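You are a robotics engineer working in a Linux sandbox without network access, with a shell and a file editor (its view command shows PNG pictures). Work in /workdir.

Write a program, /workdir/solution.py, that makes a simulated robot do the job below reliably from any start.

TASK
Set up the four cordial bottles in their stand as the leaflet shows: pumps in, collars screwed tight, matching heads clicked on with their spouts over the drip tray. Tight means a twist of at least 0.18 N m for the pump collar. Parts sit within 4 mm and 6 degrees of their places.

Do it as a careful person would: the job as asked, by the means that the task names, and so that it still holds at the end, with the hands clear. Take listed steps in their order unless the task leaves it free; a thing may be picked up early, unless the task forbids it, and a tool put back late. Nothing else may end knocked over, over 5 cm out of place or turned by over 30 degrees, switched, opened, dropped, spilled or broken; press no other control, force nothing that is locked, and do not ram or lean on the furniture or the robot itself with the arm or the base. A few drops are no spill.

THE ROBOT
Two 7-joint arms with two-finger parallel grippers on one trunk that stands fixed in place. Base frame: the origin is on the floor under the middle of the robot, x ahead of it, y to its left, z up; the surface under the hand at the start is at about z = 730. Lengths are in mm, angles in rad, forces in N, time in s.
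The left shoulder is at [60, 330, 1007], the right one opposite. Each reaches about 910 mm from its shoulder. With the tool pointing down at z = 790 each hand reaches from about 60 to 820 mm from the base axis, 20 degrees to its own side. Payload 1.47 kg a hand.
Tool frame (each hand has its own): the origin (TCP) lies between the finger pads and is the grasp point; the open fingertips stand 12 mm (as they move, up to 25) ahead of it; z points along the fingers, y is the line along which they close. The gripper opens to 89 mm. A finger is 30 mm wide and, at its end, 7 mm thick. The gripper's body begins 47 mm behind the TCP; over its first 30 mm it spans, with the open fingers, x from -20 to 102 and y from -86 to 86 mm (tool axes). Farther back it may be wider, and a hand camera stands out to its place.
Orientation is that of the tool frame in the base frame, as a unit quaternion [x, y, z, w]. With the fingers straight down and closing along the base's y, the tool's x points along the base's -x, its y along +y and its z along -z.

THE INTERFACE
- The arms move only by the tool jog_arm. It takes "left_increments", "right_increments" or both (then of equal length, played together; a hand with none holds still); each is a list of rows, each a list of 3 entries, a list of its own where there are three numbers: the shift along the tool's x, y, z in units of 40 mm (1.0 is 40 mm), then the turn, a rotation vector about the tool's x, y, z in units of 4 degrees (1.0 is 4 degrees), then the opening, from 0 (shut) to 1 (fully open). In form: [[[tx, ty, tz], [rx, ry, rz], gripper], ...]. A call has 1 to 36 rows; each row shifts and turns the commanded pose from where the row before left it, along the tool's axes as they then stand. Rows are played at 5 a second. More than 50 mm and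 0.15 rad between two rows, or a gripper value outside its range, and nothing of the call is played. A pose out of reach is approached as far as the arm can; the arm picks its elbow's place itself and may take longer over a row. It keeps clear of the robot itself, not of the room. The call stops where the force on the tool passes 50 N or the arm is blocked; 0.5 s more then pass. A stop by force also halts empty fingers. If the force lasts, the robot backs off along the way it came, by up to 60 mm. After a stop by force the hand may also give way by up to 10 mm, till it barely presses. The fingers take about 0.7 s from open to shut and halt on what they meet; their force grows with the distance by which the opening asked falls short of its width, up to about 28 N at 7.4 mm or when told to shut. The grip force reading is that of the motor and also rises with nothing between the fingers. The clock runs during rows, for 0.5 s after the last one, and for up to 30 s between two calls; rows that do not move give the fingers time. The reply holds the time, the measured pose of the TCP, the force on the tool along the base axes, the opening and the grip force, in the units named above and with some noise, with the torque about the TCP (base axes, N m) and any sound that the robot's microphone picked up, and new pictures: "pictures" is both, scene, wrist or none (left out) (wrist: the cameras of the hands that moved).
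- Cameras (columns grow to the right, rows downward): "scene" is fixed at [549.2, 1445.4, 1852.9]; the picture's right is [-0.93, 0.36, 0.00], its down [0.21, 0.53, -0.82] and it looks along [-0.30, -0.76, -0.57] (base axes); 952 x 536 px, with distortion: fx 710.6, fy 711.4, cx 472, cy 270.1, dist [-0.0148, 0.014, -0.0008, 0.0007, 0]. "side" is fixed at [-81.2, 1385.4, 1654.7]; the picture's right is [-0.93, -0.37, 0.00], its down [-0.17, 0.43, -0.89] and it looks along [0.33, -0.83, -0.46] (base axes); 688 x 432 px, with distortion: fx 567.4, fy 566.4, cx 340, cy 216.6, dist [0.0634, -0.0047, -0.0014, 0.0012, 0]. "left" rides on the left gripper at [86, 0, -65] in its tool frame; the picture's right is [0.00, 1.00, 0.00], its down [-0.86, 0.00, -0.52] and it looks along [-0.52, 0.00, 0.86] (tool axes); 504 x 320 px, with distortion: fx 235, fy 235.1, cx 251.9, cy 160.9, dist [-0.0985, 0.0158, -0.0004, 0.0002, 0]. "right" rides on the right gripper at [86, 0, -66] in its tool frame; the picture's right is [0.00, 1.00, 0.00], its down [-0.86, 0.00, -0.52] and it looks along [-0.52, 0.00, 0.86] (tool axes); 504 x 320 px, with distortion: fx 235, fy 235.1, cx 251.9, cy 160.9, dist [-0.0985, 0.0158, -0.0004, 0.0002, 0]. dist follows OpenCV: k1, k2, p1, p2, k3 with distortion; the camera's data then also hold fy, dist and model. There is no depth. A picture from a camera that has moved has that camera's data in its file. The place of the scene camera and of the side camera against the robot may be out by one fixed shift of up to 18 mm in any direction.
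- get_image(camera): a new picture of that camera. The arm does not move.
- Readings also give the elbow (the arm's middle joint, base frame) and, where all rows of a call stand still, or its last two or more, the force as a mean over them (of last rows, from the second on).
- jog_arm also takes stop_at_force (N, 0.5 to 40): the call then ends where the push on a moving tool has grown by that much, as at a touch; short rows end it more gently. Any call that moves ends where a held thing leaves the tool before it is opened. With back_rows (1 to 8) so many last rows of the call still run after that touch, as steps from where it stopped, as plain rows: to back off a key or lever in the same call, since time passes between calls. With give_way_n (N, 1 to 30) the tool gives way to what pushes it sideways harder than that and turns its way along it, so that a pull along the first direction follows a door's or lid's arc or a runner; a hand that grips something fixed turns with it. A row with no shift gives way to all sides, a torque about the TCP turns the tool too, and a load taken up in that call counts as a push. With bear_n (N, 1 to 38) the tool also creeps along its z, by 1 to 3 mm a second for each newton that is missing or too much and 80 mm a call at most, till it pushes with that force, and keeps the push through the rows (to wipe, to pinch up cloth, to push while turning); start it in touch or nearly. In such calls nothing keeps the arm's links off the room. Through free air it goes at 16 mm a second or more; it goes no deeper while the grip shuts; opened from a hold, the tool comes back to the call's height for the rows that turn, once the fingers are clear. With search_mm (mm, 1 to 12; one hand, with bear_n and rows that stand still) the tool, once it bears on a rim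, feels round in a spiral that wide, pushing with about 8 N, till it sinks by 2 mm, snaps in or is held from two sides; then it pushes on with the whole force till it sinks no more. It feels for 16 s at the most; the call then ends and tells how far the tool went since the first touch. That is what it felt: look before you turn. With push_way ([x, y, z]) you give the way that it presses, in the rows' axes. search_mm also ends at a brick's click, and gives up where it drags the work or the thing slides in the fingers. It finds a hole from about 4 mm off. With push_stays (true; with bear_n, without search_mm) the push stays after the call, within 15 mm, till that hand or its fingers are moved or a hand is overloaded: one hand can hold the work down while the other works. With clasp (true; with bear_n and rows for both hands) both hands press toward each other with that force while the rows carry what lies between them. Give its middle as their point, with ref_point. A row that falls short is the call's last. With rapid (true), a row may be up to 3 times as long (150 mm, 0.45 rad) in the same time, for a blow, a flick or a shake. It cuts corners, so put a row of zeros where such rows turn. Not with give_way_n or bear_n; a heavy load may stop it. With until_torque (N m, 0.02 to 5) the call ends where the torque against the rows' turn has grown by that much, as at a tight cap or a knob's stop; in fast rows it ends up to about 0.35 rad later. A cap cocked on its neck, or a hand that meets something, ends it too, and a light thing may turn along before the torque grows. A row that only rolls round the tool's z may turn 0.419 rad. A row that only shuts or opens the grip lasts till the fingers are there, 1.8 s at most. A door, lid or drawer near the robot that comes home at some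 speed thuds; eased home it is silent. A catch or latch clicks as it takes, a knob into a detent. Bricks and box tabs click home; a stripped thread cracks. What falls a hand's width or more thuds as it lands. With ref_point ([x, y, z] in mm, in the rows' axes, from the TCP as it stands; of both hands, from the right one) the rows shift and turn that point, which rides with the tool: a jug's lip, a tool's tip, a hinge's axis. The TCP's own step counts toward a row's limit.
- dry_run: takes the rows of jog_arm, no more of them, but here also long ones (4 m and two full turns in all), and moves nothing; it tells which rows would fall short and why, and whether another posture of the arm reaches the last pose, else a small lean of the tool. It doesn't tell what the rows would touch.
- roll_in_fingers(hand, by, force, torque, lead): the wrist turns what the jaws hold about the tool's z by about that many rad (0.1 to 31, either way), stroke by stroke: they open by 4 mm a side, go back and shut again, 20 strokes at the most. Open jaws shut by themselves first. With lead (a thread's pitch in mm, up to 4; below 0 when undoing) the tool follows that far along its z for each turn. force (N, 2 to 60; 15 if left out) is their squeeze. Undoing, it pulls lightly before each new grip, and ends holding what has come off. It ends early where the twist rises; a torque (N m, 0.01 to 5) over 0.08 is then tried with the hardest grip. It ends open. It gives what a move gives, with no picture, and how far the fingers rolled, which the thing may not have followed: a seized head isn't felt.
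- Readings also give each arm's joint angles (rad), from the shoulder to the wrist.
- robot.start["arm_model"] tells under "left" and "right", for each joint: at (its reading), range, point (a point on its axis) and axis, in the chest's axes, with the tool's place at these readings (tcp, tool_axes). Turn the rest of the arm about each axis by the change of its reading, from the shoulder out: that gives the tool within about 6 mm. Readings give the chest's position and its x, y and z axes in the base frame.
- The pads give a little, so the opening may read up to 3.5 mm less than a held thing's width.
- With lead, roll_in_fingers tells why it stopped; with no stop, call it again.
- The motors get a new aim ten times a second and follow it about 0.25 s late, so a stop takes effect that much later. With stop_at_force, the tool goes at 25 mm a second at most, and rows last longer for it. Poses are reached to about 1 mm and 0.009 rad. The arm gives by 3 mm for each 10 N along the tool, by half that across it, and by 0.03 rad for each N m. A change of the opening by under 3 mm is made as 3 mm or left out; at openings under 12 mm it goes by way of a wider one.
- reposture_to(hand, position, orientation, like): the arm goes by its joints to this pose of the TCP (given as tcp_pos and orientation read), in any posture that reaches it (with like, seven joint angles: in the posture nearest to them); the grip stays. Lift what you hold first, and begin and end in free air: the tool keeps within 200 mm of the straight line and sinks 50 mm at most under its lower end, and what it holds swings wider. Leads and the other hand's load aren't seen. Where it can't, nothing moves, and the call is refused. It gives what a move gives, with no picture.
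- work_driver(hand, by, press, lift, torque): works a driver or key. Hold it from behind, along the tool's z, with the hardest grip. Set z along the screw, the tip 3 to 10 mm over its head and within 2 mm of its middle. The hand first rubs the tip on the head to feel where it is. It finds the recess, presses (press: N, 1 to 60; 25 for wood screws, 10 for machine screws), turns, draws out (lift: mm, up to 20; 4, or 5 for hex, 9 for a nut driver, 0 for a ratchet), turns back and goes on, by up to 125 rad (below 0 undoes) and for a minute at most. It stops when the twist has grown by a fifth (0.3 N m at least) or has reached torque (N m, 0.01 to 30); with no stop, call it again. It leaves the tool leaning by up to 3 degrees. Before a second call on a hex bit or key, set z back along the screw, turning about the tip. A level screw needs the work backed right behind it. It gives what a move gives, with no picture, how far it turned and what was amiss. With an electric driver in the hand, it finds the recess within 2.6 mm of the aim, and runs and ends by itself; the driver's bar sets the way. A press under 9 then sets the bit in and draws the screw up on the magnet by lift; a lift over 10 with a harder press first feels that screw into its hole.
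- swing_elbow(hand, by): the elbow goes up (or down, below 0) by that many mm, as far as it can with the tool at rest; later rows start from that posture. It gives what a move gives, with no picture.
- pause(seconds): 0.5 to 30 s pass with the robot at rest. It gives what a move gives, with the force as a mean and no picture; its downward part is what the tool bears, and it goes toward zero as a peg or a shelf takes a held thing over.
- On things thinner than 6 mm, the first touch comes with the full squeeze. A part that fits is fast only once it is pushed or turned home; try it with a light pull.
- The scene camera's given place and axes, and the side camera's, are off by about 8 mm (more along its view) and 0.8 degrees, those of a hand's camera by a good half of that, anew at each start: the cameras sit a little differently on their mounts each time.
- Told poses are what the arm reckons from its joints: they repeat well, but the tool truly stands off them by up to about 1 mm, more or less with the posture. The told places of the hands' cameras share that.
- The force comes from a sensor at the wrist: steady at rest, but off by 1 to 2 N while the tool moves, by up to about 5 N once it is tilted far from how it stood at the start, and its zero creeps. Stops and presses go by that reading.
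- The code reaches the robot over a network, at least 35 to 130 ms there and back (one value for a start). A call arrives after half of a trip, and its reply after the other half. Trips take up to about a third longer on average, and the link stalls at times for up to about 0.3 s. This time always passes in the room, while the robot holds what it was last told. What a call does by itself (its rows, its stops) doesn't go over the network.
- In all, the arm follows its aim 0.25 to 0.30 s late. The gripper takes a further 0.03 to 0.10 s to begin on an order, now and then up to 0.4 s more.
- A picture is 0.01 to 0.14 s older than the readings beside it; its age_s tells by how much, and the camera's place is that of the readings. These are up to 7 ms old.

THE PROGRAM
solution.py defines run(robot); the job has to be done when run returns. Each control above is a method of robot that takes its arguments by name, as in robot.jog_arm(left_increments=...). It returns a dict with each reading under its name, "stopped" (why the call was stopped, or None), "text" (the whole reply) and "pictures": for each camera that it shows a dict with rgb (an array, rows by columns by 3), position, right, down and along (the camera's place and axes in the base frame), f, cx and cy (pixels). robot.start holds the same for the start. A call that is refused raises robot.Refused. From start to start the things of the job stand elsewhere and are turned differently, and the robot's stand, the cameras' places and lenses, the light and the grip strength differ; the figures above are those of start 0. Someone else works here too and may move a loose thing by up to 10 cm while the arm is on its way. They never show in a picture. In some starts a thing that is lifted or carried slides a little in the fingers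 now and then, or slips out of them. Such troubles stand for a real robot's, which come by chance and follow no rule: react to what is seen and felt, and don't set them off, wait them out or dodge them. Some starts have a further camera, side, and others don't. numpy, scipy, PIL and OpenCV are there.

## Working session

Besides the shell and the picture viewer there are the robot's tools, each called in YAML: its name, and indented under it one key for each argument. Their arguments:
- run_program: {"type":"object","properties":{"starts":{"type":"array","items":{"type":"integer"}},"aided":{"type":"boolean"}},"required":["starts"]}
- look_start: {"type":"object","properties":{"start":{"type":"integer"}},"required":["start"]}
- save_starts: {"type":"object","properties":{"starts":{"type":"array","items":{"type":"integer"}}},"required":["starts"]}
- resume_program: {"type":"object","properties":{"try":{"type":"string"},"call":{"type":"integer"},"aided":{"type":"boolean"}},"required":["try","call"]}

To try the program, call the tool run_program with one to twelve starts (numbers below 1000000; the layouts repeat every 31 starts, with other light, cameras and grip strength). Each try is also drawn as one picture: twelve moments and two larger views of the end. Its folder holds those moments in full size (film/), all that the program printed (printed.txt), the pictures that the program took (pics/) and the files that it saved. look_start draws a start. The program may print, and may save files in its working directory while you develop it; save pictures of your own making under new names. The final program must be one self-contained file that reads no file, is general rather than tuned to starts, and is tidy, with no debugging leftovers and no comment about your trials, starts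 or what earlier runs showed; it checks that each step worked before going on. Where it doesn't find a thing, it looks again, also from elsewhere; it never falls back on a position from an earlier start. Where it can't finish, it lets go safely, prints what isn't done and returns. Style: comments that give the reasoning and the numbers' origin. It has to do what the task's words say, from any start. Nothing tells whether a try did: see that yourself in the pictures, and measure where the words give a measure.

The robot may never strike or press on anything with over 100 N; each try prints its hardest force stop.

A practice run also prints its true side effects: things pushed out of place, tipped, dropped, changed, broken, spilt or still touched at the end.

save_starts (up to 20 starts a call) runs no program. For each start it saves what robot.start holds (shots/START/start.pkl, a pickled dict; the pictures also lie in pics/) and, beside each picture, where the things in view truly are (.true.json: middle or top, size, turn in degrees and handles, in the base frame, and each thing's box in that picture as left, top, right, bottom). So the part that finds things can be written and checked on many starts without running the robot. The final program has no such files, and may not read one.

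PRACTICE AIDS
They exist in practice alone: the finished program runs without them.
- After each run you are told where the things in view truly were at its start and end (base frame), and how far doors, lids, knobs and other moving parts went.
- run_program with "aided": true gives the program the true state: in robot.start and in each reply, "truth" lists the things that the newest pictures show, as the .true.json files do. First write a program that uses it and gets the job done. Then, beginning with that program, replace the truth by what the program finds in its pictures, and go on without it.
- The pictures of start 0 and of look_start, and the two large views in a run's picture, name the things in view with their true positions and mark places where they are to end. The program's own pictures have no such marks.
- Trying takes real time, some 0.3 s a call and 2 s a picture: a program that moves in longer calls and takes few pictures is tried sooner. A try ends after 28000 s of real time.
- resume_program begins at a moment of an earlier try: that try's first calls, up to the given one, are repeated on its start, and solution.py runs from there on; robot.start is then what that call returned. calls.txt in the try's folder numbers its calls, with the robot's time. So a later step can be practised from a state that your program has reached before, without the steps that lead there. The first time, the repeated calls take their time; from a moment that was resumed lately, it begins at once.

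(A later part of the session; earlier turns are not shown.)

```bash
cd /workdir && ls && cat build.py && wc -l src/* && head -c 600 solution.py
```

```text
addcase.py
agr.py
att.py
bad_bot.pkl
bad_pum.pkl
base.py
bench.py
build.py
c1.py
c2.py
c3.py
c4.py
c5.py
c6.py
cal.py
cal19.pkl
cases.pkl
cases.py
clk.py
col.pkl
dims.pkl
drp.py
dv.py
e1.py
e10.py
e11.py
e2.py
e3.py
e4.py
e5.py
e6.py
e7.py
e8.py
e9.py
ed.py
fin.py
g1.py
kin.py
lay.py
ld.py
lg.sh
m1.py
m2.py
mis.sh
mont.py
mounts.pkl
mounts_cl.pkl
mounts_true.pkl
mvd.py
o1
o1.txt
o2
o2.txt
ov.py
pics
pm.py
prof
rp.py
runs
seq.py
shots
slp.py
solution.py
solution_042.py
solution_051.py
src
src_bak_016
src_bak_023
src_bak_024
src_bak_025
src_bak_027
src_bak_031
src_bak_041
src_bak_042
src_bak_051
src_bak_054
start0
summ.py
t1.py
t10.py
t11.py
t12.py
t13.py
t14.py
t15.py
t16.py
t17.py
t18.py
t19.py
t2.py
t20.py
t21.py
t22.py
t23.py
t24.py
t25.py
t26.py
t27.py
t28.py
t29.py
t3.py
t30.py
t31.py
t32.py
t33.py
t34.py
t35.py
t36.py
t37.py
t38.py
t39.py
t4.py
t40.py
t41.py
t42.py
t43.py
t44.py
t45.py
t46.py
t47.py
t48.py
t49.py
t5.py
t50.py
t51.py
t52.py
t53.py
t54.py
t55.py
t56.py
t57.py
t58.py
t59.py
t6.py
t60.py
t61.py
t62.py
t63.py
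t64.py
t65.py
t66.py
t7.py
t8.py
t9.py
top.py
v
x1.py
x2.py
x3.py
x_drop.py
x_hard.py
x_resume.py
x_sing.py
x_sing2.py
x_slide.py
x_way.py
yh.py
import sys,glob
dev='dev' in sys.argv
s=''.join(open(f).read() for f in sorted(glob.glob('/workdir/src/p[0-9]*.py')))
if dev: s+=open('/workdir/src/dev.py').read()+''.join(open(f).read() for f in sys.argv[2:])
else: s=''.join(l for l in s.splitlines(True) if not l.rstrip().endswith('#DEV'))
open('/workdir/solution.py','w').write(s);compile(s,'solution.py','exec');print(len(s.splitlines()),'lines')
    87 src/dev.py
   232 src/p1_shapes.py
   517 src/p2_vision.py
   584 src/p3_arm.py
   387 src/p4_hands.py
   414 src/p5_job.py
  2221 total
"""Set up four cordial bottles in their stand: bottles, pumps, collars, heads.

Every thing has a measured model made of convex solids. The same models are
fitted to the edges in the hand cameras' pictures and are used to keep the hands
clear of their surroundings. Lengths are in mm; poses are 4 x 4 matrices.
"""
import collections
import functools
import heapq
import itertools

import cv2
import numpy as np
from scipy.spatial import ConvexHull
from scipy.spatial.transform import Rotation

TABLE = 730.0               # given
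MAT = TABLE + 6.0           # top of the two grey mats that the parts
```

```bash
cd /workdir && cp -r src src_bak_056 && python3 build.py && cp solution.py solution_057.py && cat src/p1_shapes.py src/p2_vision.py | head -400
```

```text
2126 lines
"""Set up four cordial bottles in their stand: bottles, pumps, collars, heads.

Every thing has a measured model made of convex solids. The same models are
fitted to the edges in the hand cameras' pictures and are used to keep the hands
clear of their surroundings. Lengths are in mm; poses are 4 x 4 matrices.
"""
import collections
import functools
import heapq
import itertools

import cv2
import numpy as np
from scipy.spatial import ConvexHull
from scipy.spatial.transform import Rotation

TABLE = 730.0               # given
MAT = TABLE + 6.0           # top of the two grey mats that the parts come on
UP = np.array([0.0, 0.0, 1.0])


# ---------------------------------------------------------------- poses

def shift(x=0.0, y=0.0, z=0.0):
    pose = np.eye(4)
    pose[:3, 3] = x, y, z
    return pose


def turn(axis, degrees):
    pose = np.eye(4)
    pose[:3, :3] = Rotation.from_euler(axis, degrees, degrees=True).as_matrix()
    return pose


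def from_step(step):
    """The pose for six numbers: a shift and a rotation vector."""
    pose = shift(*step[:3])
    pose[:3, :3] = cv2.Rodrigues(np.asarray(step[3:], float))[0]
    return pose


def to_step(pose):
    return np.r_[pose[:3, 3], Rotation.from_matrix(pose[:3, :3]).as_rotvec()]


def inv(pose):
    return np.linalg.inv(pose)


def apply(pose, points):
    """Points carried by one pose, or by each of a stack of poses."""
    return points @ np.swapaxes(pose[..., :3, :3], -1, -2) + pose[..., None, :3, 3]


def norm(vectors):
    return np.linalg.norm(vectors, axis=-1)


def yaw_of(pose):
    return np.degrees(np.arctan2(pose[1, 0], pose[0, 0]))


def tilt_of(pose):
    return np.degrees(np.arccos(np.clip(pose[2, 2], -1, 1)))


def raised(pose, height, way=UP):
    return shift(*(height * way)) @ pose


def wrap(degrees, period=360.0):
    return (degrees + period / 2) % period - period / 2


DOWN = turn("y", 180)       # fingers down, the camera on the robot's side


# ---------------------------------------------------------------- shapes

class Solid:
    """A convex piece: its corner points and the planes that bound it."""

    def __init__(self, *points):
        self.points = np.vstack(points).astype(float)
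        self.planes = np.unique(ConvexHull(self.points).equations.round(3), axis=0)


def ring(radius, z, half=0.0):
    """A circle, or a square of that half width whose corners have the radius."""
    angle = (np.arange(32) + 0.5) * np.pi / 16
    way = np.c_[np.cos(angle), np.sin(angle)]
    return np.c_[radius * way + max(half - radius, 0) * np.sign(way), np.full(32, z)]


def turned(*profile):
    return Solid(*(ring(radius, z) for radius, z in profile))


def box(xs, ys, zs):
    return Solid(list(itertools.product(xs, ys, zs)))


def rectangle(xs, ys, z):
    return np.array([(xs[i], ys[j], z) for i, j in ((0, 0), (1, 0), (1, 1), (0, 1))], float)


def disc(centre, axis, radius):
    across = np.linalg.svd([axis])[2][1:]
    return centre + ring(radius, 0)[::2, :2] @ across


def rod(start, end, radius):
    axis = np.subtract(end, start)
    return Solid(disc(start, axis, radius), disc(end, axis, radius))


class Shape:
    """Solids, closed lines for the sharp edges that show inside their outline, and
    finer lines that only show in the hand."""

    def __init__(self, solids, lines=(), fine=()):
        self.solids, self.lines, self.fine = solids, lines, fine
        self.points = np.vstack([solid.points for solid in solids])
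        self.low, self.high = self.points.min(0), self.points.max(0)

    def skin(self):
        """Points about 9 mm apart on the surface, the corners among them."""
        points = [self.points]
        for solid in self.solids:
            for corners in solid.points[ConvexHull(solid.points).simplices]:
                n = int(norm(corners - np.roll(corners, 1, 0)).max() / 5) + 1
                shares = [(i, j, n - i - j) for i in range(n + 1) for j in range(n + 1 - i)]
                points.append(np.array(shares) @ corners / n)
        points = np.vstack(points)
        return np.vstack([points[np.unique(np.round(points / 9), axis=0, return_index=True)[1]],
                          self.points[np.unique(np.round(self.points / 4), axis=0, return_index=True)[1]]])

    def gap(self, points):
        """How far points are outside the shape at least; below zero inside it."""
        return np.min([(s.planes[:, :3] @ points.T + s.planes[:, 3:]).max(0) for s in self.solids], 0)

    def nearness(self, eye, points, grow):
        """For rays from the eye, the distance to the point over the distance at which
        they meet the grown shape: above 1 it hides the point, at 0 it is missed."""
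        rays, nearest = np.float32(points - eye).T, np.zeros(len(points))
        for solid in self.solids:
            outside = solid.planes[:, :3] @ eye + solid.planes[:, 3] - grow + 1e-5
            cuts = np.float32(solid.planes[:, :3] / -outside[:, None]) @ rays
            enter = cuts[outside > 0].min(0, initial=np.inf)
            leave = cuts[outside < 0].max(0, initial=0)
            nearest = np.maximum(nearest, np.where(enter > leave, enter, 0))
        return nearest


# The sizes below were measured in close, calibrated pictures of each thing.
# Each has its origin under the middle of its foot and z along its axis.
POCKET_X = (-105, -35, 35, 105)     # left to right, seen from the drip tray (-y)
POCKET_Y, POCKET_FLOOR, POCKET_RIM, TRAY = 27.5, 16, 56, 21.5
STAND = Shape([box((-144.1, 144.1), (-11.9, 67), (0, POCKET_RIM)),
               box((-144.1, 144.1), (-67, 0), (0, 16))],
              [rectangle((x - 26.8, x + 26.8), (0.1, 54.9), POCKET_RIM) for x in POCKET_X]
              + [rectangle((-134, 134), (-61.3, -17.5), TRAY)])
SLOT_X = (-93, -31, 31, 93)         # where the rack holds the pumps, 8 above its foot
RACK = Shape([box((-130, 130), (-15, 15), (108, 130)),
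              box((-130, -122), (-15, 15), (0, 109)), box((122, 130), (-15, 15), (0, 109))],
             [rectangle((-130, 130), (-15, 15), 130)])
LEAFLET_LEAN = shift(z=4) @ turn("x", -32)
LEAFLET = Shape([Solid(apply(LEAFLET_LEAN, box(     # many points, as some may be behind a camera
    np.linspace(-213, 213, 9), (0, 4), np.linspace(0, 310, 8)).points))])
BOTTLE = Shape([Solid(ring(5.5, 0, 22.8), ring(8.2, 2.4, 25.5), ring(8.2, 116.4, 25.5), ring(15.8, 123.6)),
                turned((13.4, 120), (13.4, 142))], [ring(10.5, 142), ring(8, 117.7, 23.7)])
PUMP = Shape([turned((3.2, 0), (3.2, 84)), turned((3.2, 78.5), (8.3, 88.3), (8.3, 123)),    # tube, body
              turned((13.1, 121.6), (13.1, 122.6), (12.4, 123.3)),                          # flange
              turned((7.5, 123), (7.5, 140.5), (6.7, 141.3)), turned((4, 140), (4, 161.1), (3, 162.1))],
             [ring(3, 162.1), ring(7.1, 141.1), ring(7.5, 123.3), ring(12.4, 123.3)])
COLLAR = Shape([turned((17.7, 0), (17.7, 17.2), (16.8, 19))], [ring(8.2, 19), ring(14.5, 0)], [ring(16.8, 19)])
HEAD = Shape([turned((10.7, 0), (10.7, 15)), turned((12.8, 13.7), (12.8, 23.3), (11.1, 25)),
              rod((0, -10, 19.4), (0, -50.5, 18.3), 2.85),                      # the spout
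              rod((0, -49.5, 18.3), (0, -55.6, 12.2), 2.85)],
             [ring(4.5, 0)], [ring(11.1, 25), ring(12.8, 23.3)])


def resting(shape, turned_by, span):
    """A way to rest, midway between table and mat height, and the span of yaws that differ."""
    return shift(z=TABLE + 3 - apply(turned_by, shape.points)[:, 2].min()) @ turned_by, span


RESTS = {
    STAND: [(shift(z=TABLE), 360)], LEAFLET: [(shift(z=TABLE), 360)], RACK: [(shift(z=MAT), 180)],
    BOTTLE: [resting(BOTTLE, shift(), 90), resting(BOTTLE, turn("x", 90), 360)],
    PUMP: [(shift(z=MAT + 8), 1), resting(PUMP, turn("y", 85.3), 360)],     # in the rack, or lying
    COLLAR: [resting(COLLAR, turn("y", a), span) for a, span in ((0, 1), (180, 0), (90, 360))],
    HEAD: [resting(HEAD, turn("yx", a), 360) for a in ((0, 0), (180, 0), (82, 10), (-82, 10))]}


def tip_of(width):
    """The fingertips' z: they swing on 55 mm links and stand at 12 when open."""
    return np.sqrt(55.0 ** 2 - (width / 2 - 9) ** 2) - 30.04


def finger_solids(width):
    """For each finger the pad, the plate behind it, the rib on that and the inner link."""
    y, tip, solids = width / 2, tip_of(width), []
    pad = ring(3, 0)[:, :2]
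    pad += np.sign(pad) * (11.6, 15.8) + (0, tip - 20.2)
    for side in (-1, 1):
        solids += [Solid(*(np.insert(pad, 1, side * (y + depth), 1) for depth in (0.1, 3))),
                   box((-15.8, 15.8), (side * (y + 1.9), side * (y + 7.05)), (tip - 39.3, tip - 2.5)),
                   box((-8, 8), (side * (y + 3), side * (y + 13.8)), (tip - 45, tip - 11.8)),
                   link(side, 13.1, (y + 11, tip - 46), (20, -76))]
    return solids


def link(side, half, *pivots):
    return Solid(*(disc((x, side * y, z), (1, 0, 0), 6.1) for x in (-half, half) for y, z in pivots))


@functools.lru_cache(None)
def hand_shape(width):
    """The whole hand at an opening in whole mm, in the tool frame."""
    swing = np.arcsin((width / 2 - 9) / 55) + 0.48
    solids = finger_solids(width) + [
        link(side, 7, (width / 2 + 11, tip_of(width) - 46), (35, -91),
             (35 + 49 * np.sin(swing), -91 + 49 * np.cos(swing))) for side in (-1, 1)]
    body = Solid(*(rectangle((-x, x), (-y, y), z) for x, y, z in (
        (25, 35, -47), (14, 51, -47), (37, 22, -125), (22, 50, -125))), ring(41, -160))
    plug = box((-54, -30), (-16, 16), (-120, -82))
    camera = box((-12, 12), (-12, 12), (-12, 12)).points
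    return Shape(solids + [body, plug, rod((30, 0, -122), (85, 0, -86), 6),
                           Solid(apply(shift(90, 0, -83) @ turn("y", -31), camera))])


class Thing:
    def __init__(self, name, shape, colour=None, pose=None):
        self.name, self.shape, self.colour, self.pose = name, shape, colour, pose
        self.base = None        # the thing that it sits in or on, if any
        self.lay = None         # the pose that it was last picked up or raked from
        self.balked = False     # whether it has met something while being set down
        self.failed = []        # tool poses at which a grasp of it came to nothing
        self.missed_at = np.zeros(3)    # where a close look last failed to show it

    def at(self, pose):
        return Thing(self.name, self.shape, self.colour, pose)

    def nearness(self, eye, points, grow):
        local = apply(inv(self.pose), np.vstack([eye, points]))
        return self.shape.nearness(local[0], local[1:], grow)

    @property
    def middle(self):
        return apply(self.pose, (self.shape.low + self.shape.high)[None] / 2)[0]

    @property
    def lowest(self):
        return apply(self.pose, self.shape.points)[:, 2].min()

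    @property
    def radius(self):
        return norm(self.shape.high - self.shape.low) / 2


# ---------------------------------------------------------------- pictures

FOCAL, CANVAS = 235.0, np.array([568, 352])     # pinhole that holds a hand camera's picture
PINHOLE = np.array([[FOCAL, 0, CANVAS[0] / 2], [0, FOCAL, CANVAS[1] / 2], [0, 0, 1]])


def sample(image, pixels):
    if not pixels.size:
        return np.zeros(pixels.shape[:2] + image.shape[2:])
    return cv2.remap(image, pixels.astype(np.float32), None, cv2.INTER_LINEAR)


def ramp(value, zero, one):
    return np.clip((value - zero) / (one - zero), 0, 1)


class View:
    """A hand camera's picture, rid of lens distortion, with the camera's pose."""

    def __init__(self, picture, pose, blockers, gain=1.0):
        lens = np.array([[picture["f"], 0, picture["cx"]],
                         [0, picture.get("fy", picture["f"]), picture["cy"]], [0, 0, 1]])
        source = cv2.initUndistortRectifyMap(lens, np.array(picture.get("dist", np.zeros(5))),
                                             None, PINHOLE, CANVAS, cv2.CV_32FC2)[0]
        rgb = np.float32(picture["rgb"]) / 255
        self.rgb = cv2.remap(rgb, source, None, cv2.INTER_CUBIC, borderMode=cv2.BORDER_REPLICATE)
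        self.pose, self.gain = pose, gain
        self.masks = {}
        # The palm can show in the lowest rows.
        self.clear = sample(np.ones(rgb.shape[:2], np.uint8)[:-20], source)
        for thing in blockers:
            self.clear &= 1 - self.silhouette(thing)
        self.clear = cv2.erode(self.clear, np.ones((5, 5), np.uint8))

    @property
    def eye(self):
        return self.pose[:3, 3]

    def project(self, points):
        local = (points - self.eye) @ self.pose[:3, :3]
        return FOCAL * local[..., :2] / np.maximum(local[..., 2:], 1) + CANVAS / 2

    def ahead(self, points):
        """Those of the points that lie well in front of the camera."""
        return points[(points - self.eye) @ self.pose[:3, 2] > 0.2 * norm(points - self.eye) + 12]

    def silhouette(self, thing):
        image = np.zeros(CANVAS[::-1], np.uint8)
        for solid in thing.shape.solids:
            points = self.ahead(apply(thing.pose, solid.points))
            if len(points):
                hull = cv2.convexHull(np.int32(16 * self.project(points)))
                cv2.fillConvexPoly(image, hull, 1, shift=4)
        return image

    def depth(self, things):
        """The distance from the camera to the nearest of the things, for each pixel."""
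        image = np.full(CANVAS[::-1], 1e4, np.float32)
        for thing in things:
            rows, columns = np.nonzero(self.silhouette(thing))
            rays = np.c_[np.c_[columns, rows] - CANVAS / 2, np.full(len(rows), FOCAL)]
            near = thing.nearness(self.eye, apply(self.pose, rays / norm(rays)[:, None]), 1.0)
            image[rows, columns] = np.minimum(image[rows, columns], 1 / (near + 1e-4))
        return image

    def mask(self, colour):
        """How much each pixel looks like that colour, from 0 to 1."""
        if colour not in self.masks:
            self.masks[colour] = np.float32(colour_mask(self.rgb * self.gain, colour))
        return self.masks[colour]


def colour_mask(rgb, colour):
    """The limits lie between the colours as measured with the table's wood at WOOD:
    hue 3 red, 26 the stand, 35 the table, 47 yellow, 139 green, 181 teal."""
    rgb = np.float32(np.clip(cv2.GaussianBlur(rgb, None, 0.5), 0.01, None))
    hue, saturation, value = cv2.split(cv2.cvtColor(rgb, cv2.COLOR_RGB2HSV))

    def band(centre, half, fade):
        return ramp(abs(wrap(hue - centre)), half + fade, half) * ramp(value * saturation, 0.04, 0.09)

    # Grey things differ from their background only by degree, so these masks are slopes.
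    if colour == "black":
        return 1.6 * ramp(np.log(value), -0.3, -3.0) * ramp(value * saturation, 0.2, 0.07)
    if colour == "white":
        return ramp(np.log(rgb.min(2)), -1.3, -0.1) * ramp(saturation, 0.5, 0.2)
    if colour == "pale":        # white, also in shade or tinged by light from the wood
        return ramp(saturation - 0.1 * band(42, 12, 8), 0.26, 0.16) * ramp(value, 0.15, 0.25)
    if colour == "edge":
        step = cv2.morphologyEx(rgb, cv2.MORPH_GRADIENT, np.ones((3, 3), np.uint8))
        return ramp(norm(step), 0.05, 0.15) * cv2.dilate(ramp(saturation, 0.25, 0.15), None)
    if colour == "yellow":      # near the wood in hue, but far purer
        pure = ramp((rgb[..., 1] - rgb[..., 2]) / value, 0.42, 0.54) * band(50, 12, 5)
        return np.maximum(pure, band(56, 11, 4) * ramp(saturation, 0.25, 0.4))
    centre, half, fade, pale = {"red": (0, 10, 6, 0.25), "brown": (24, 5, 3, 0.25),
                                "green": (132, 24, 8, 0.15), "teal": (181, 14, 8, 0.15)}[colour]
    return band(centre, half, fade) * ramp(saturation, pale, pale + 0.2)


WOOD = np.array([0.68, 0.55, 0.36])


def white_balance(views):
    """Gains that bring the table's wood, the brighter and redder half of what the
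    views show at table height, to WOOD."""
    grid = np.stack(np.meshgrid(np.arange(380, 720, 8), np.arange(-550, 600, 8), TABLE), -1)[:, :, 0]
    rgb = np.vstack([sample(v.rgb, v.project(grid))[sample(v.clear, v.project(grid)) > 0]
                     for v in views])
    rgb = rgb[rgb[:, 1] > np.percentile(rgb[:, 1], 30)]
    redness = rgb[:, 0] / (rgb[:, 2] + 0.01)
    return WOOD / np.median(rgb[redness > np.median(redness)], axis=0)


def outline(thing, view, others=()):
    """Points 2 px apart on a thing's visible edges, with their normals in the
    picture, and whether they are on its border against the background."""
    points, normals = [np.zeros((0, 3))], [np.zeros((0, 2))]
    lines = [*thing.shape.lines, *(thing.shape.fine if norm(thing.middle - view.eye) < 200 else ())]
    for corners, solid in [(solid.points, True) for solid in thing.shape.solids] + [(line, False) for line in lines]:
        corners = view.ahead(apply(thing.pose, corners))
        if len(corners) < 4:
            continue
        pixels = view.project(corners)
        order = cv2.convexHull(np.float32(pixels), returnPoints=False)[:, 0] if solid \
            else np.arange(len(corners))
        order = np.r_[order, order[0]]
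        sides = np.diff(pixels[order], axis=0)
        length = np.r_[0, np.cumsum(norm(sides) + 1e-6)]
        along = np.arange(0, length[-1], 2.0)
        points.append(np.stack([np.interp(along, length, c) for c in corners[order].T], 1))
        normals.append(sides[np.searchsorted(length, along, "right") - 1, ::-1] * (1, -1))
    points, normals = np.vstack(points), np.vstack(normals)
    normals /= norm(normals)[:, None] + 1e-9

    seen = sample(view.clear, view.project(points)[None])[0] > 0
    seen &= thing.nearness(view.eye, points, -0.15) < 1
    for other in others:
```

```bash
cd /workdir && sed -n 168,520p src/p2_vision.py
```

```text
    for other in others:
        if other is not thing and in_front(other, thing, view):
            seen &= other.nearness(view.eye, points, 1.0) < 1.02
    points, normals = points[seen], normals[seen]
    beside = points + normals @ view.pose[:3, :2].T * 1.5 / FOCAL * norm(points - view.eye)[:, None]
    return points, normals, thing.nearness(view.eye, beside, 0) == 0


def in_front(other, thing, view):
    ray, offset = thing.middle - view.eye, other.middle - view.eye
    part = np.clip(offset @ ray / (ray @ ray), 0, 1)
    return norm(offset - part * ray) < other.radius + part * thing.radius


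# ---------------------------------------------------------------- fitting

class Edges:
    """Edge strength in a picture along the normals through a thing's outline."""

    def __init__(self, thing, view, others, reach, by_colour=False):
        self.view = view
        points, normals, border = outline(thing, view, others)
        glare = thing.shape is COLLAR and norm(thing.middle - view.eye) < 260   # as bright as the mat
        pale = by_colour and thing.shape is PUMP                                # it hardly differs from grey
        by_colour = by_colour and not glare and thing.colour not in ("edge", "white")
        keep = border if by_colour else np.ones(len(points), bool)
        self.points, self.normals, self.start = points[keep], normals[keep], view.project(points[keep])
        self.offsets = np.arange(-reach - 1, reach + 1.1, 0.5)
        if not keep.any():
            return
        taps = np.arange(-reach - 1.5, reach + 1.6, 0.5)
        pixels = self.start[:, None] + taps[:, None] * self.normals[:, None]
        tangents = self.normals[:, None, ::-1] * (0.7, -0.7)
        image = view.mask(thing.colour) if by_colour else view.rgb
        values = sum(sample(image, pixels + k * tangents) for k in (-1, 0, 1)) / 3
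        fall = values[:, :-2] - values[:, 2:]
        self.strength = 0.2 * np.maximum(fall, 0) if by_colour else norm(fall)
        before, here, after = self.strength[:, :-2], self.strength[:, 1:-1], self.strength[:, 2:]
        peak = (here > before) & (here >= after)
        self.peaks = self.offsets[1:-1] + peak * 0.25 * (after - before) \
            / np.maximum(2 * here - before - after, 1e-6)
        # Grain makes steps of up to 0.02 a pixel; from 0.06 on, an edge is plain.
        self.trust = peak * here ** 2 / (here ** 2 + 0.04 ** 2)
        self.appeal = peak * here ** 0.7
        if pale:
            self.trust *= sample(view.mask("pale"), pixels[:, 2:-2] - 2 * self.normals[:, None])

    def moved(self, motion):
        return ((self.view.project(apply(motion, self.points)) - self.start) * self.normals).sum(-1)

    def match(self, motion, spread):
        """For each point, the way to the likeliest edge, and a weight for it."""
        miss = self.peaks - self.moved(motion)[:, None]
        best = (self.appeal * np.exp(-0.5 * (miss / (1.5 * spread)) ** 2)).argmax(1)
        chosen = np.arange(len(best)), best
        return miss[chosen], self.trust[chosen] / (1 + (miss[chosen] / spread) ** 2)


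def fit(sights, frame, sigma, others=(), reach=8):
    """The motion that brings things onto the edges in pictures. `sights` pairs views
    with things at their expected poses, which they may leave together by about `sigma`
    along and about the axes of `frame`. The search narrows from `reach` pixels: first to
    the border of a thing's colour, which is hard to mistake, then to the sharp edges."""
    nudges = np.array([0.05] * 3 + [5e-4] * 3)
    step, prior = np.zeros(6), np.diag(1 / np.square(np.maximum(sigma, 1e-5)))
    first = sights[0][1][0]
    if first.shape in (PUMP, COLLAR):       # their turn about their own axis can't be seen
        prior[3:, 3:] += 1e8 * np.outer(*[first.pose[:3, 2] @ frame[:3, :3]] * 2)

    def motion(step):
        return frame @ from_step(step) @ inv(frame)

    for pixels in (r for r in (30, 20, 13, 8, 4, 2, 1.2) if r <= reach):
        start, edges = motion(step), []
        for view, things in sights:
            moved = [thing.at(start @ thing.pose) for thing in things]
            edges += [Edges(thing, view, [*others, *moved], pixels, pixels > 2) for thing in moved]
        edges = [e for e in edges if len(e.points)]
        for spread in pixels * np.array([0.8, 0.6, 0.45, 0.35]) if edges else ():
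            motions = np.array([motion(step + d) for d in np.vstack([np.zeros(6), np.diag(nudges)])]) @ inv(start)
            moved = np.hstack([e.moved(motions) for e in edges])
            slope = (moved[1:] - moved[0]) / nudges[:, None]
            miss, weight = np.hstack([e.match(motions[0], spread) for e in edges])
            weight /= max(spread, 1) ** 2
            step += np.linalg.solve(slope * weight @ slope.T + prior, slope * weight @ miss - prior @ step)
    return motion(step)


def fitted(thing, views, frame, sigma, others=(), reach=8):
    return thing.at(fit([(view, [thing]) for view in views], frame, sigma, others, reach) @ thing.pose)


def matched(things, views, others, by_colour=False):
    """The share of the outline of one or more things that lies on edges, or on their colours'
    borders. A match on one side only, as along a mat's edge, is discounted, and twenty
    points count as missed, so that a mere glimpse proves little."""
    total, count = 0.0, 20
    for thing, view in itertools.product(np.atleast_1d(things), views):
        edges = Edges(thing, view, others, 2, by_colour)
        if len(edges.points):
            weight = edges.match(np.eye(4), 1.3 if by_colour else 0.8)[1]
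            total += max(weight.sum() - norm((weight - weight.mean()) @ edges.normals), 0)
            count += len(weight)
    return total / count


def agreement(things, views, others):
    """From 0 to 1, how well both edges and colours bear out that the things are there."""
    return np.sqrt(matched(things, views, others) * matched(things, views, others, True))


def spun(part, views, span=180):
    """A fit loses a head's thin spout if that is 10 degrees off. So where the colour shows
    the spout in another direction, this gives the head's pose turned that way, in a list."""
    if part.shape is not HEAD:
        return []
    yaws, votes = np.arange(-span, span, 2), 0
    poses = np.array([part.pose @ turn("z", yaw) for yaw in yaws])
    for view, (aside, weight) in itertools.product(views, ((0, 2), (-7, -1), (7, -1))):
        pixels = view.project(apply(poses, np.linspace((aside, -26, 19), (aside, -50, 18.3), 9)))
        votes += weight * (sample(view.mask(part.colour), pixels) * sample(view.clear, pixels)).sum(1)
    return [poses[np.argmax(votes)]] if abs(yaws[np.argmax(votes)]) > 4 else []


def wrong_end(collar, views):
    """Whether a collar really lies end for end. The outline is the same both ways, but the light steps
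    all round the 16 mm hole in its top, or, by over 0.17 more in its logarithm, round the 29 mm mouth."""
    rings = np.array([ring(radius, 0) for radius in (6.4, 10, 12.4, 16)])
    votes = 0.0
    for view in views:
        eye, steps = apply(inv(collar.pose), view.eye[None])[0], []
        for centre in itertools.product((-1.3, 0, 1.3), (-1.3, 0, 1.3), [COLLAR.high[2] * (eye[2] > 0)]):
            pixels = view.project(apply(collar.pose, rings + centre))
            light = np.log(sample(view.rgb, pixels).clip(0).sum(2) + 0.05)
            steps.append(np.percentile(abs(light[1::2] - light[::2]), 35, axis=1))
        hole, mouth = np.max(steps, 0)
        if abs(eye[2]) > 0.4 * norm(eye) and sample(view.clear, pixels).mean() > 0.8:
            votes += np.sign(eye[2]) * (mouth - hole - 0.17)
    return votes > 0


@functools.lru_cache(None)
def upward(shape):
    """The directions in a shape that point up in one of its plain rests."""
    spins = range(0, 360, {BOTTLE: 90, HEAD: 360}.get(shape, 1))
    return np.array([(rest @ turn("z", spin))[2, :3] for rest, _ in RESTS[shape] for spin in spins])


def levelled(part):
    """The part turned into the nearest plain rest, and by how many degrees it is tipped from that."""
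    up = upward(part.shape)[np.argmax(upward(part.shape) @ part.pose[2, :3])]
    level = Rotation.align_vectors([UP], [part.pose[:3, :3] @ up])[0].as_rotvec()
    return part.at(from_step(np.r_[part.middle, level]) @ shift(*-part.middle) @ part.pose), np.degrees(norm(level))


def settle(part, views, others, reach=8):
    """Fit a part that lies about. It may be tipped from a mat's edge down to the table, which
    makes 11 to 22 degrees; a fit within 7 degrees of a plain rest is levelled. Pictures
    tell height poorly, so it is only used to choose between the table and a mat."""
    for pixels in (reach, 2):
        part = fitted(part, views, shift(*part.middle), (15, 15, 3, 0.15, 0.15, 0.3), others, pixels)
    level, tipped = levelled(part)
    part = level if tipped < 7 else part
    if part.lowest < MAT + 4:
        on_mat = part.lowest > TABLE + 3 and not 7 <= tipped < 30
        part.pose = raised(part.pose, (MAT if on_mat else TABLE) - part.lowest)
    return fitted(part, views, shift(*part.middle), (15, 15, 0, 0, 0, 0.3), others, min(reach, 4))


# ---------------------------------------------------------------- searching

CELL = 4.0
GRID = np.stack(np.meshgrid(np.arange(180, 1140, CELL), np.arange(-760, 800, CELL), indexing="ij"), -1)


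@functools.lru_cache(None)
def probes(shape, number):
    """Points in a resting shape and points beside it, as seen from above."""
    rest = RESTS[shape][number][0]
    if shape is RACK:           # grey on grey: known by the edges of its bar alone
        edge = np.array([(x, y, 130) for x in range(-130, 131, 10) for y in (-15, 15)]
                        + [(x, y, 130) for x in (-130, 130) for y in range(-12, 13, 3)])
        return apply(rest, edge), apply(rest, np.vstack([edge * (1.07, 1.6, 1), edge * (0.93, 0.4, 1)]))
    if shape is LEAFLET:        # only its margin is plain white
        margin = np.array([(x, 0, -150) for x in range(-200, 201, 16)]
                          + [(x, 0, z) for x in (-207, 207) for z in range(-140, 0, 14)])
        return [apply(rest @ LEAFLET_LEAN @ shift(z=156), margin * scale) for scale in (1, 1.08)]
    # The stand's tray is not brown, and a pump's thin tube hardly shows.
    solids = {STAND: shape.solids[:1], PUMP: shape.solids[2 - number:]}.get(shape, shape.solids)
    thing, random = Thing("", Shape(solids), pose=rest), np.random.default_rng(0)
    inner = apply(rest, np.vstack([random.dirichlet(np.full(len(s.points), 2 / len(s.points)),
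                                                    48 // len(solids)) @ s.points for s in solids]))
    angle = 2.4 * np.arange(len(inner))

    def walked_out(grow):
        points = inner.copy()
        for _ in range(450):
            within = thing.nearness(1e5 * UP, points, grow) > 0
            points[within, :2] += np.c_[np.cos(angle), np.sin(angle)][within]
        return points

    return np.vstack([inner, walked_out(-1.9)]), walked_out(6)


def search(thing, riders, views, others, wanted, lift):
    """Likely poses for things of this look on the table, or `lift` above it. The pictures
    vote on a grid for the colour, and each way of resting is swept over the votes at all
    turns. Bottles that ride on the thing hide much of it, so their colours count too."""
    depths = [np.where(view.clear, view.depth(others), 0) for view in views]

    @functools.lru_cache(None)
    def votes(colour, z):
        points = np.float32(np.insert(GRID, 2, z, -1))
        total, count = 0, 0.5   # half a vote against, so that barely seen places lose
        for view, depth in zip(views, depths):
            pixels = view.project(points)
            seen = sample(depth, pixels) > norm(points - view.eye) - 6
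            total, count = total + seen * sample(view.mask(colour), pixels), count + seen
        return (np.pad(np.float32(total / count), 75),
                np.pad(np.float32((total + 0.25) / count) ** 2, 75, constant_values=1))

    def mean_vote(points, layer, colour=thing.colour):
        return sum(votes(colour, int(z * CELL))[layer][75 + i:75 + i + len(GRID), 75 + j:75 + j + GRID.shape[1]]
                   for i, j, z in np.int32(np.round(points / CELL))) / len(points)

    for number, (rest, span) in enumerate(RESTS[thing.shape]):
        inner, outer = probes(thing.shape, number)
        middle = inner[:, :2].mean(0)
        peaks = []
        for yaw in np.arange(0, span, np.degrees(2 * CELL / norm(inner[:, :2] - middle).max())):
            spin = turn("z", yaw) @ shift(*-middle, lift)
            score = mean_vote(apply(spin, inner), 0) - np.sqrt(mean_vote(apply(spin, outer), 1))
            for bottle in (rider for rider in riders if rider.shape is BOTTLE):
                points = apply(spin @ rest @ inv(thing.pose) @ bottle.pose, ring(20, 100)[::4])
                score += mean_vote(points, 0, bottle.colour) / 2
            for _ in range(wanted + 2):
                i, j = np.unravel_index(score.argmax(), score.shape)
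                peaks.append((score[i, j], shift(*GRID[i, j]) @ spin))
                cv2.circle(score, (j, i), 6, -9, -1)
        tried = []
        for _, place in sorted(peaks, key=lambda peak: -peak[0]):
            points = apply(place, inner)
            if len(tried) < wanted + 3 and all(norm(points - p).mean() > 25 for p in tried):
                tried.append(points)
                yield place @ rest


CORE = {BOTTLE: 60, PUMP: 110, COLLAR: 9.5, HEAD: 13}       # how far up its axis a part's bulk is


@functools.lru_cache(None)
def shells(shape):
    """Points 1.5 under a shape's surface, as many for each of its solids, and then points 5 over it."""
    points = np.random.default_rng(0).uniform(shape.low - 6, shape.high + 6, (100000, 3))
    gaps = np.array([Shape([solid]).gap(points) for solid in shape.solids])
    return np.float32([point for level in (-1.5, 5) for number in range(len(gaps)) for point in points[
        (abs(gaps.min(0) - level) < 0.7) & (gaps.argmin(0) == number)][:120 // len(gaps)]])


def likeness(part, turns, centres, sights):
    """For many poses, how fully the part's colour fills it in the views, less what is round it in all of them."""
    points, total, count = shells(part.shape) - np.float32(CORE[part.shape] * UP), 0, 0.5
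    for view, depth in sights:
        local = np.float32(view.pose[:3, :3].T @ turns) @ points.T \
            + np.float32((centres - view.eye) @ view.pose[:3, :3])[..., None]
        pixels = np.dstack([FOCAL * local[:, i] / local[:, 2].clip(1) + int(CANVAS[i] / 2) for i in (0, 1)])
        seen = sample(depth, pixels) > np.sqrt((local ** 2).sum(1)) - 6
        total, count = total + seen * sample(view.mask(part.colour), pixels), count + seen
    inner = part.shape.gap(shells(part.shape)) < 0
    return (total / count)[:, inner].mean(1) - 0.7 * np.sqrt((((total + 0.25) / count)[:, ~inner] ** 2).mean(1))


def jostled(part, scatter, sights):
    """Good poses, any way up, for a part whose bulk is within about `scatter` of where it is thought to be.
    Poses at random are jostled; each keeps what makes it better, and the worse ones drop out by and by."""
    random, core = np.random.default_rng(), CORE[part.shape] * UP
    turns = Rotation.from_quat(random.normal(size=(1500, 4))).as_matrix()
    centres = apply(part.pose, core[None]) + random.normal(0, scatter, (len(turns), 3))
    scores = likeness(part, turns, centres, sights)
    for count, spread in zip(np.geomspace(400, 30, 30).astype(int), np.geomspace(1, 0.25, 30)):
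        best = np.argsort(-scores)[:count]
        turns, centres, scores = turns[best], centres[best], scores[best]
        steps = random.normal(size=(count, 6)) * spread * random.uniform(0.2, 1.2, (count, 1))
        steps *= np.r_[4, 4, 4 + part.radius / 8, np.full(3, 12 / part.radius)]
        steps[::5] = random.normal(size=steps[::5].shape) * (0, 0, 0, 0, 0, 2)      # a leap about its axis
        steps[1::10, 3:] = random.normal(size=steps[1::10, 3:].shape) * 2           # or about any
        new_turns = turns @ Rotation.from_rotvec(steps[:, 3:]).as_matrix()
        new_centres = centres + (turns @ steps[:, :3, None])[..., 0]
        new_scores = likeness(part, new_turns, new_centres, sights)
        better = new_scores > scores
        turns[better], centres[better], scores[better] = new_turns[better], new_centres[better], new_scores[better]
    return [(score, from_step(np.r_[centre, Rotation.from_matrix(turned_by).as_rotvec()]) @ shift(*-core))
            for score, turned_by, centre in zip(scores, turns, centres)]


def distinct(scored, points, apart):
    """From the best down, the poses that put one of the points that far from where each better one puts it."""
    poses = []
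    for _, pose in sorted(scored, key=lambda item: -item[0]):
        if all(norm(apply(pose - other, points)).max() > apart for other in poses):
            poses.append(pose)
    return poses


def tumbled(part, starts, views, others):
    """The best (agreement, pose) for a part that has fallen near one of the starts and may lean on things.
    Its colour gives the place and a rough pose, the edges give the rest."""
    sights = []
    for view in views:      # nothing is learnt where other things of its colour show
        alike = [view.silhouette(other) for other in others if other.colour == part.colour or other.shape is LEAFLET]
        sights.append((view, view.depth(others) * view.clear * (sum(alike) == 0)))
    core = CORE[part.shape] * UP[None]
    ends = np.array([(0, 0, 0), (0, -50 * (part.shape is HEAD), part.shape.high[2])])

    def refined(pose):
        guess = part.at(pose)
        for pixels in (4, 4, 2):
            guess = fitted(guess, views, shift(*guess.middle), (8, 8, 8, 0.2, 0.2, 0.3), others, pixels)
        return agreement(guess, views, others), guess.pose

    places = distinct([guess for start in distinct([(0, start) for start in starts], core, 18)
                       for guess in jostled(part.at(start), 6 + part.radius / 12, sights)], core, 20)
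    fits = [refined(pose) for pose in places[:45]]
    for start in places[:2] + 2 * distinct(fits, core, 20)[:2]:
        fits += map(refined, distinct(jostled(part.at(start), 1 + part.radius / 20, sights), ends, 12)[:3])
    best = max(fits, key=lambda item: item[0])
    # What the colour shows worst is a slide along the part's length and, for a head, a roll about its spout.
    changes = [shift(z=part.radius * share) for share in (-0.24, -0.12, 0.12, 0.24)]
    changes += [shift(z=19) @ turn("y", roll) @ shift(z=-19) for roll in range(30, 360, 30) if part.shape is HEAD]
    return max([best] + [refined(best[1] @ change) for change in changes], key=lambda item: item[0])


def calibrate(views, widths, mount):
    """The camera's true pose on the hand, from how it sees the fingers. It is off the
    told one by some 4 mm and 0.3 degrees along and about each axis."""
    fingers = [[Thing("fingers", Shape(finger_solids(w)), "black", np.eye(4))] for w in widths]
    return inv(fit(list(zip(views, fingers)), mount, [4] * 3 + [0.005] * 3, reach=30)) @ mount


def true_up(views, things, mount):
    """The fingers fix the camera's direction only roughly. Things of known height, seen
    from opposite sides, correct it. The views are changed to suit."""
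    tools = [view.pose @ inv(mount) for view in views]
    for view in views:
        view.pose = mount
    sights = [(view, [thing.at(inv(tool) @ thing.pose) for thing in things]) for view, tool in zip(views, tools)]
    mount = inv(fit(sights, shift(z=10), (0, 0, 0, 0.005, 0.005, 0.005), reach=4)) @ mount
    for view, tool in zip(views, tools):
        view.pose = tool @ mount
    return mount
```

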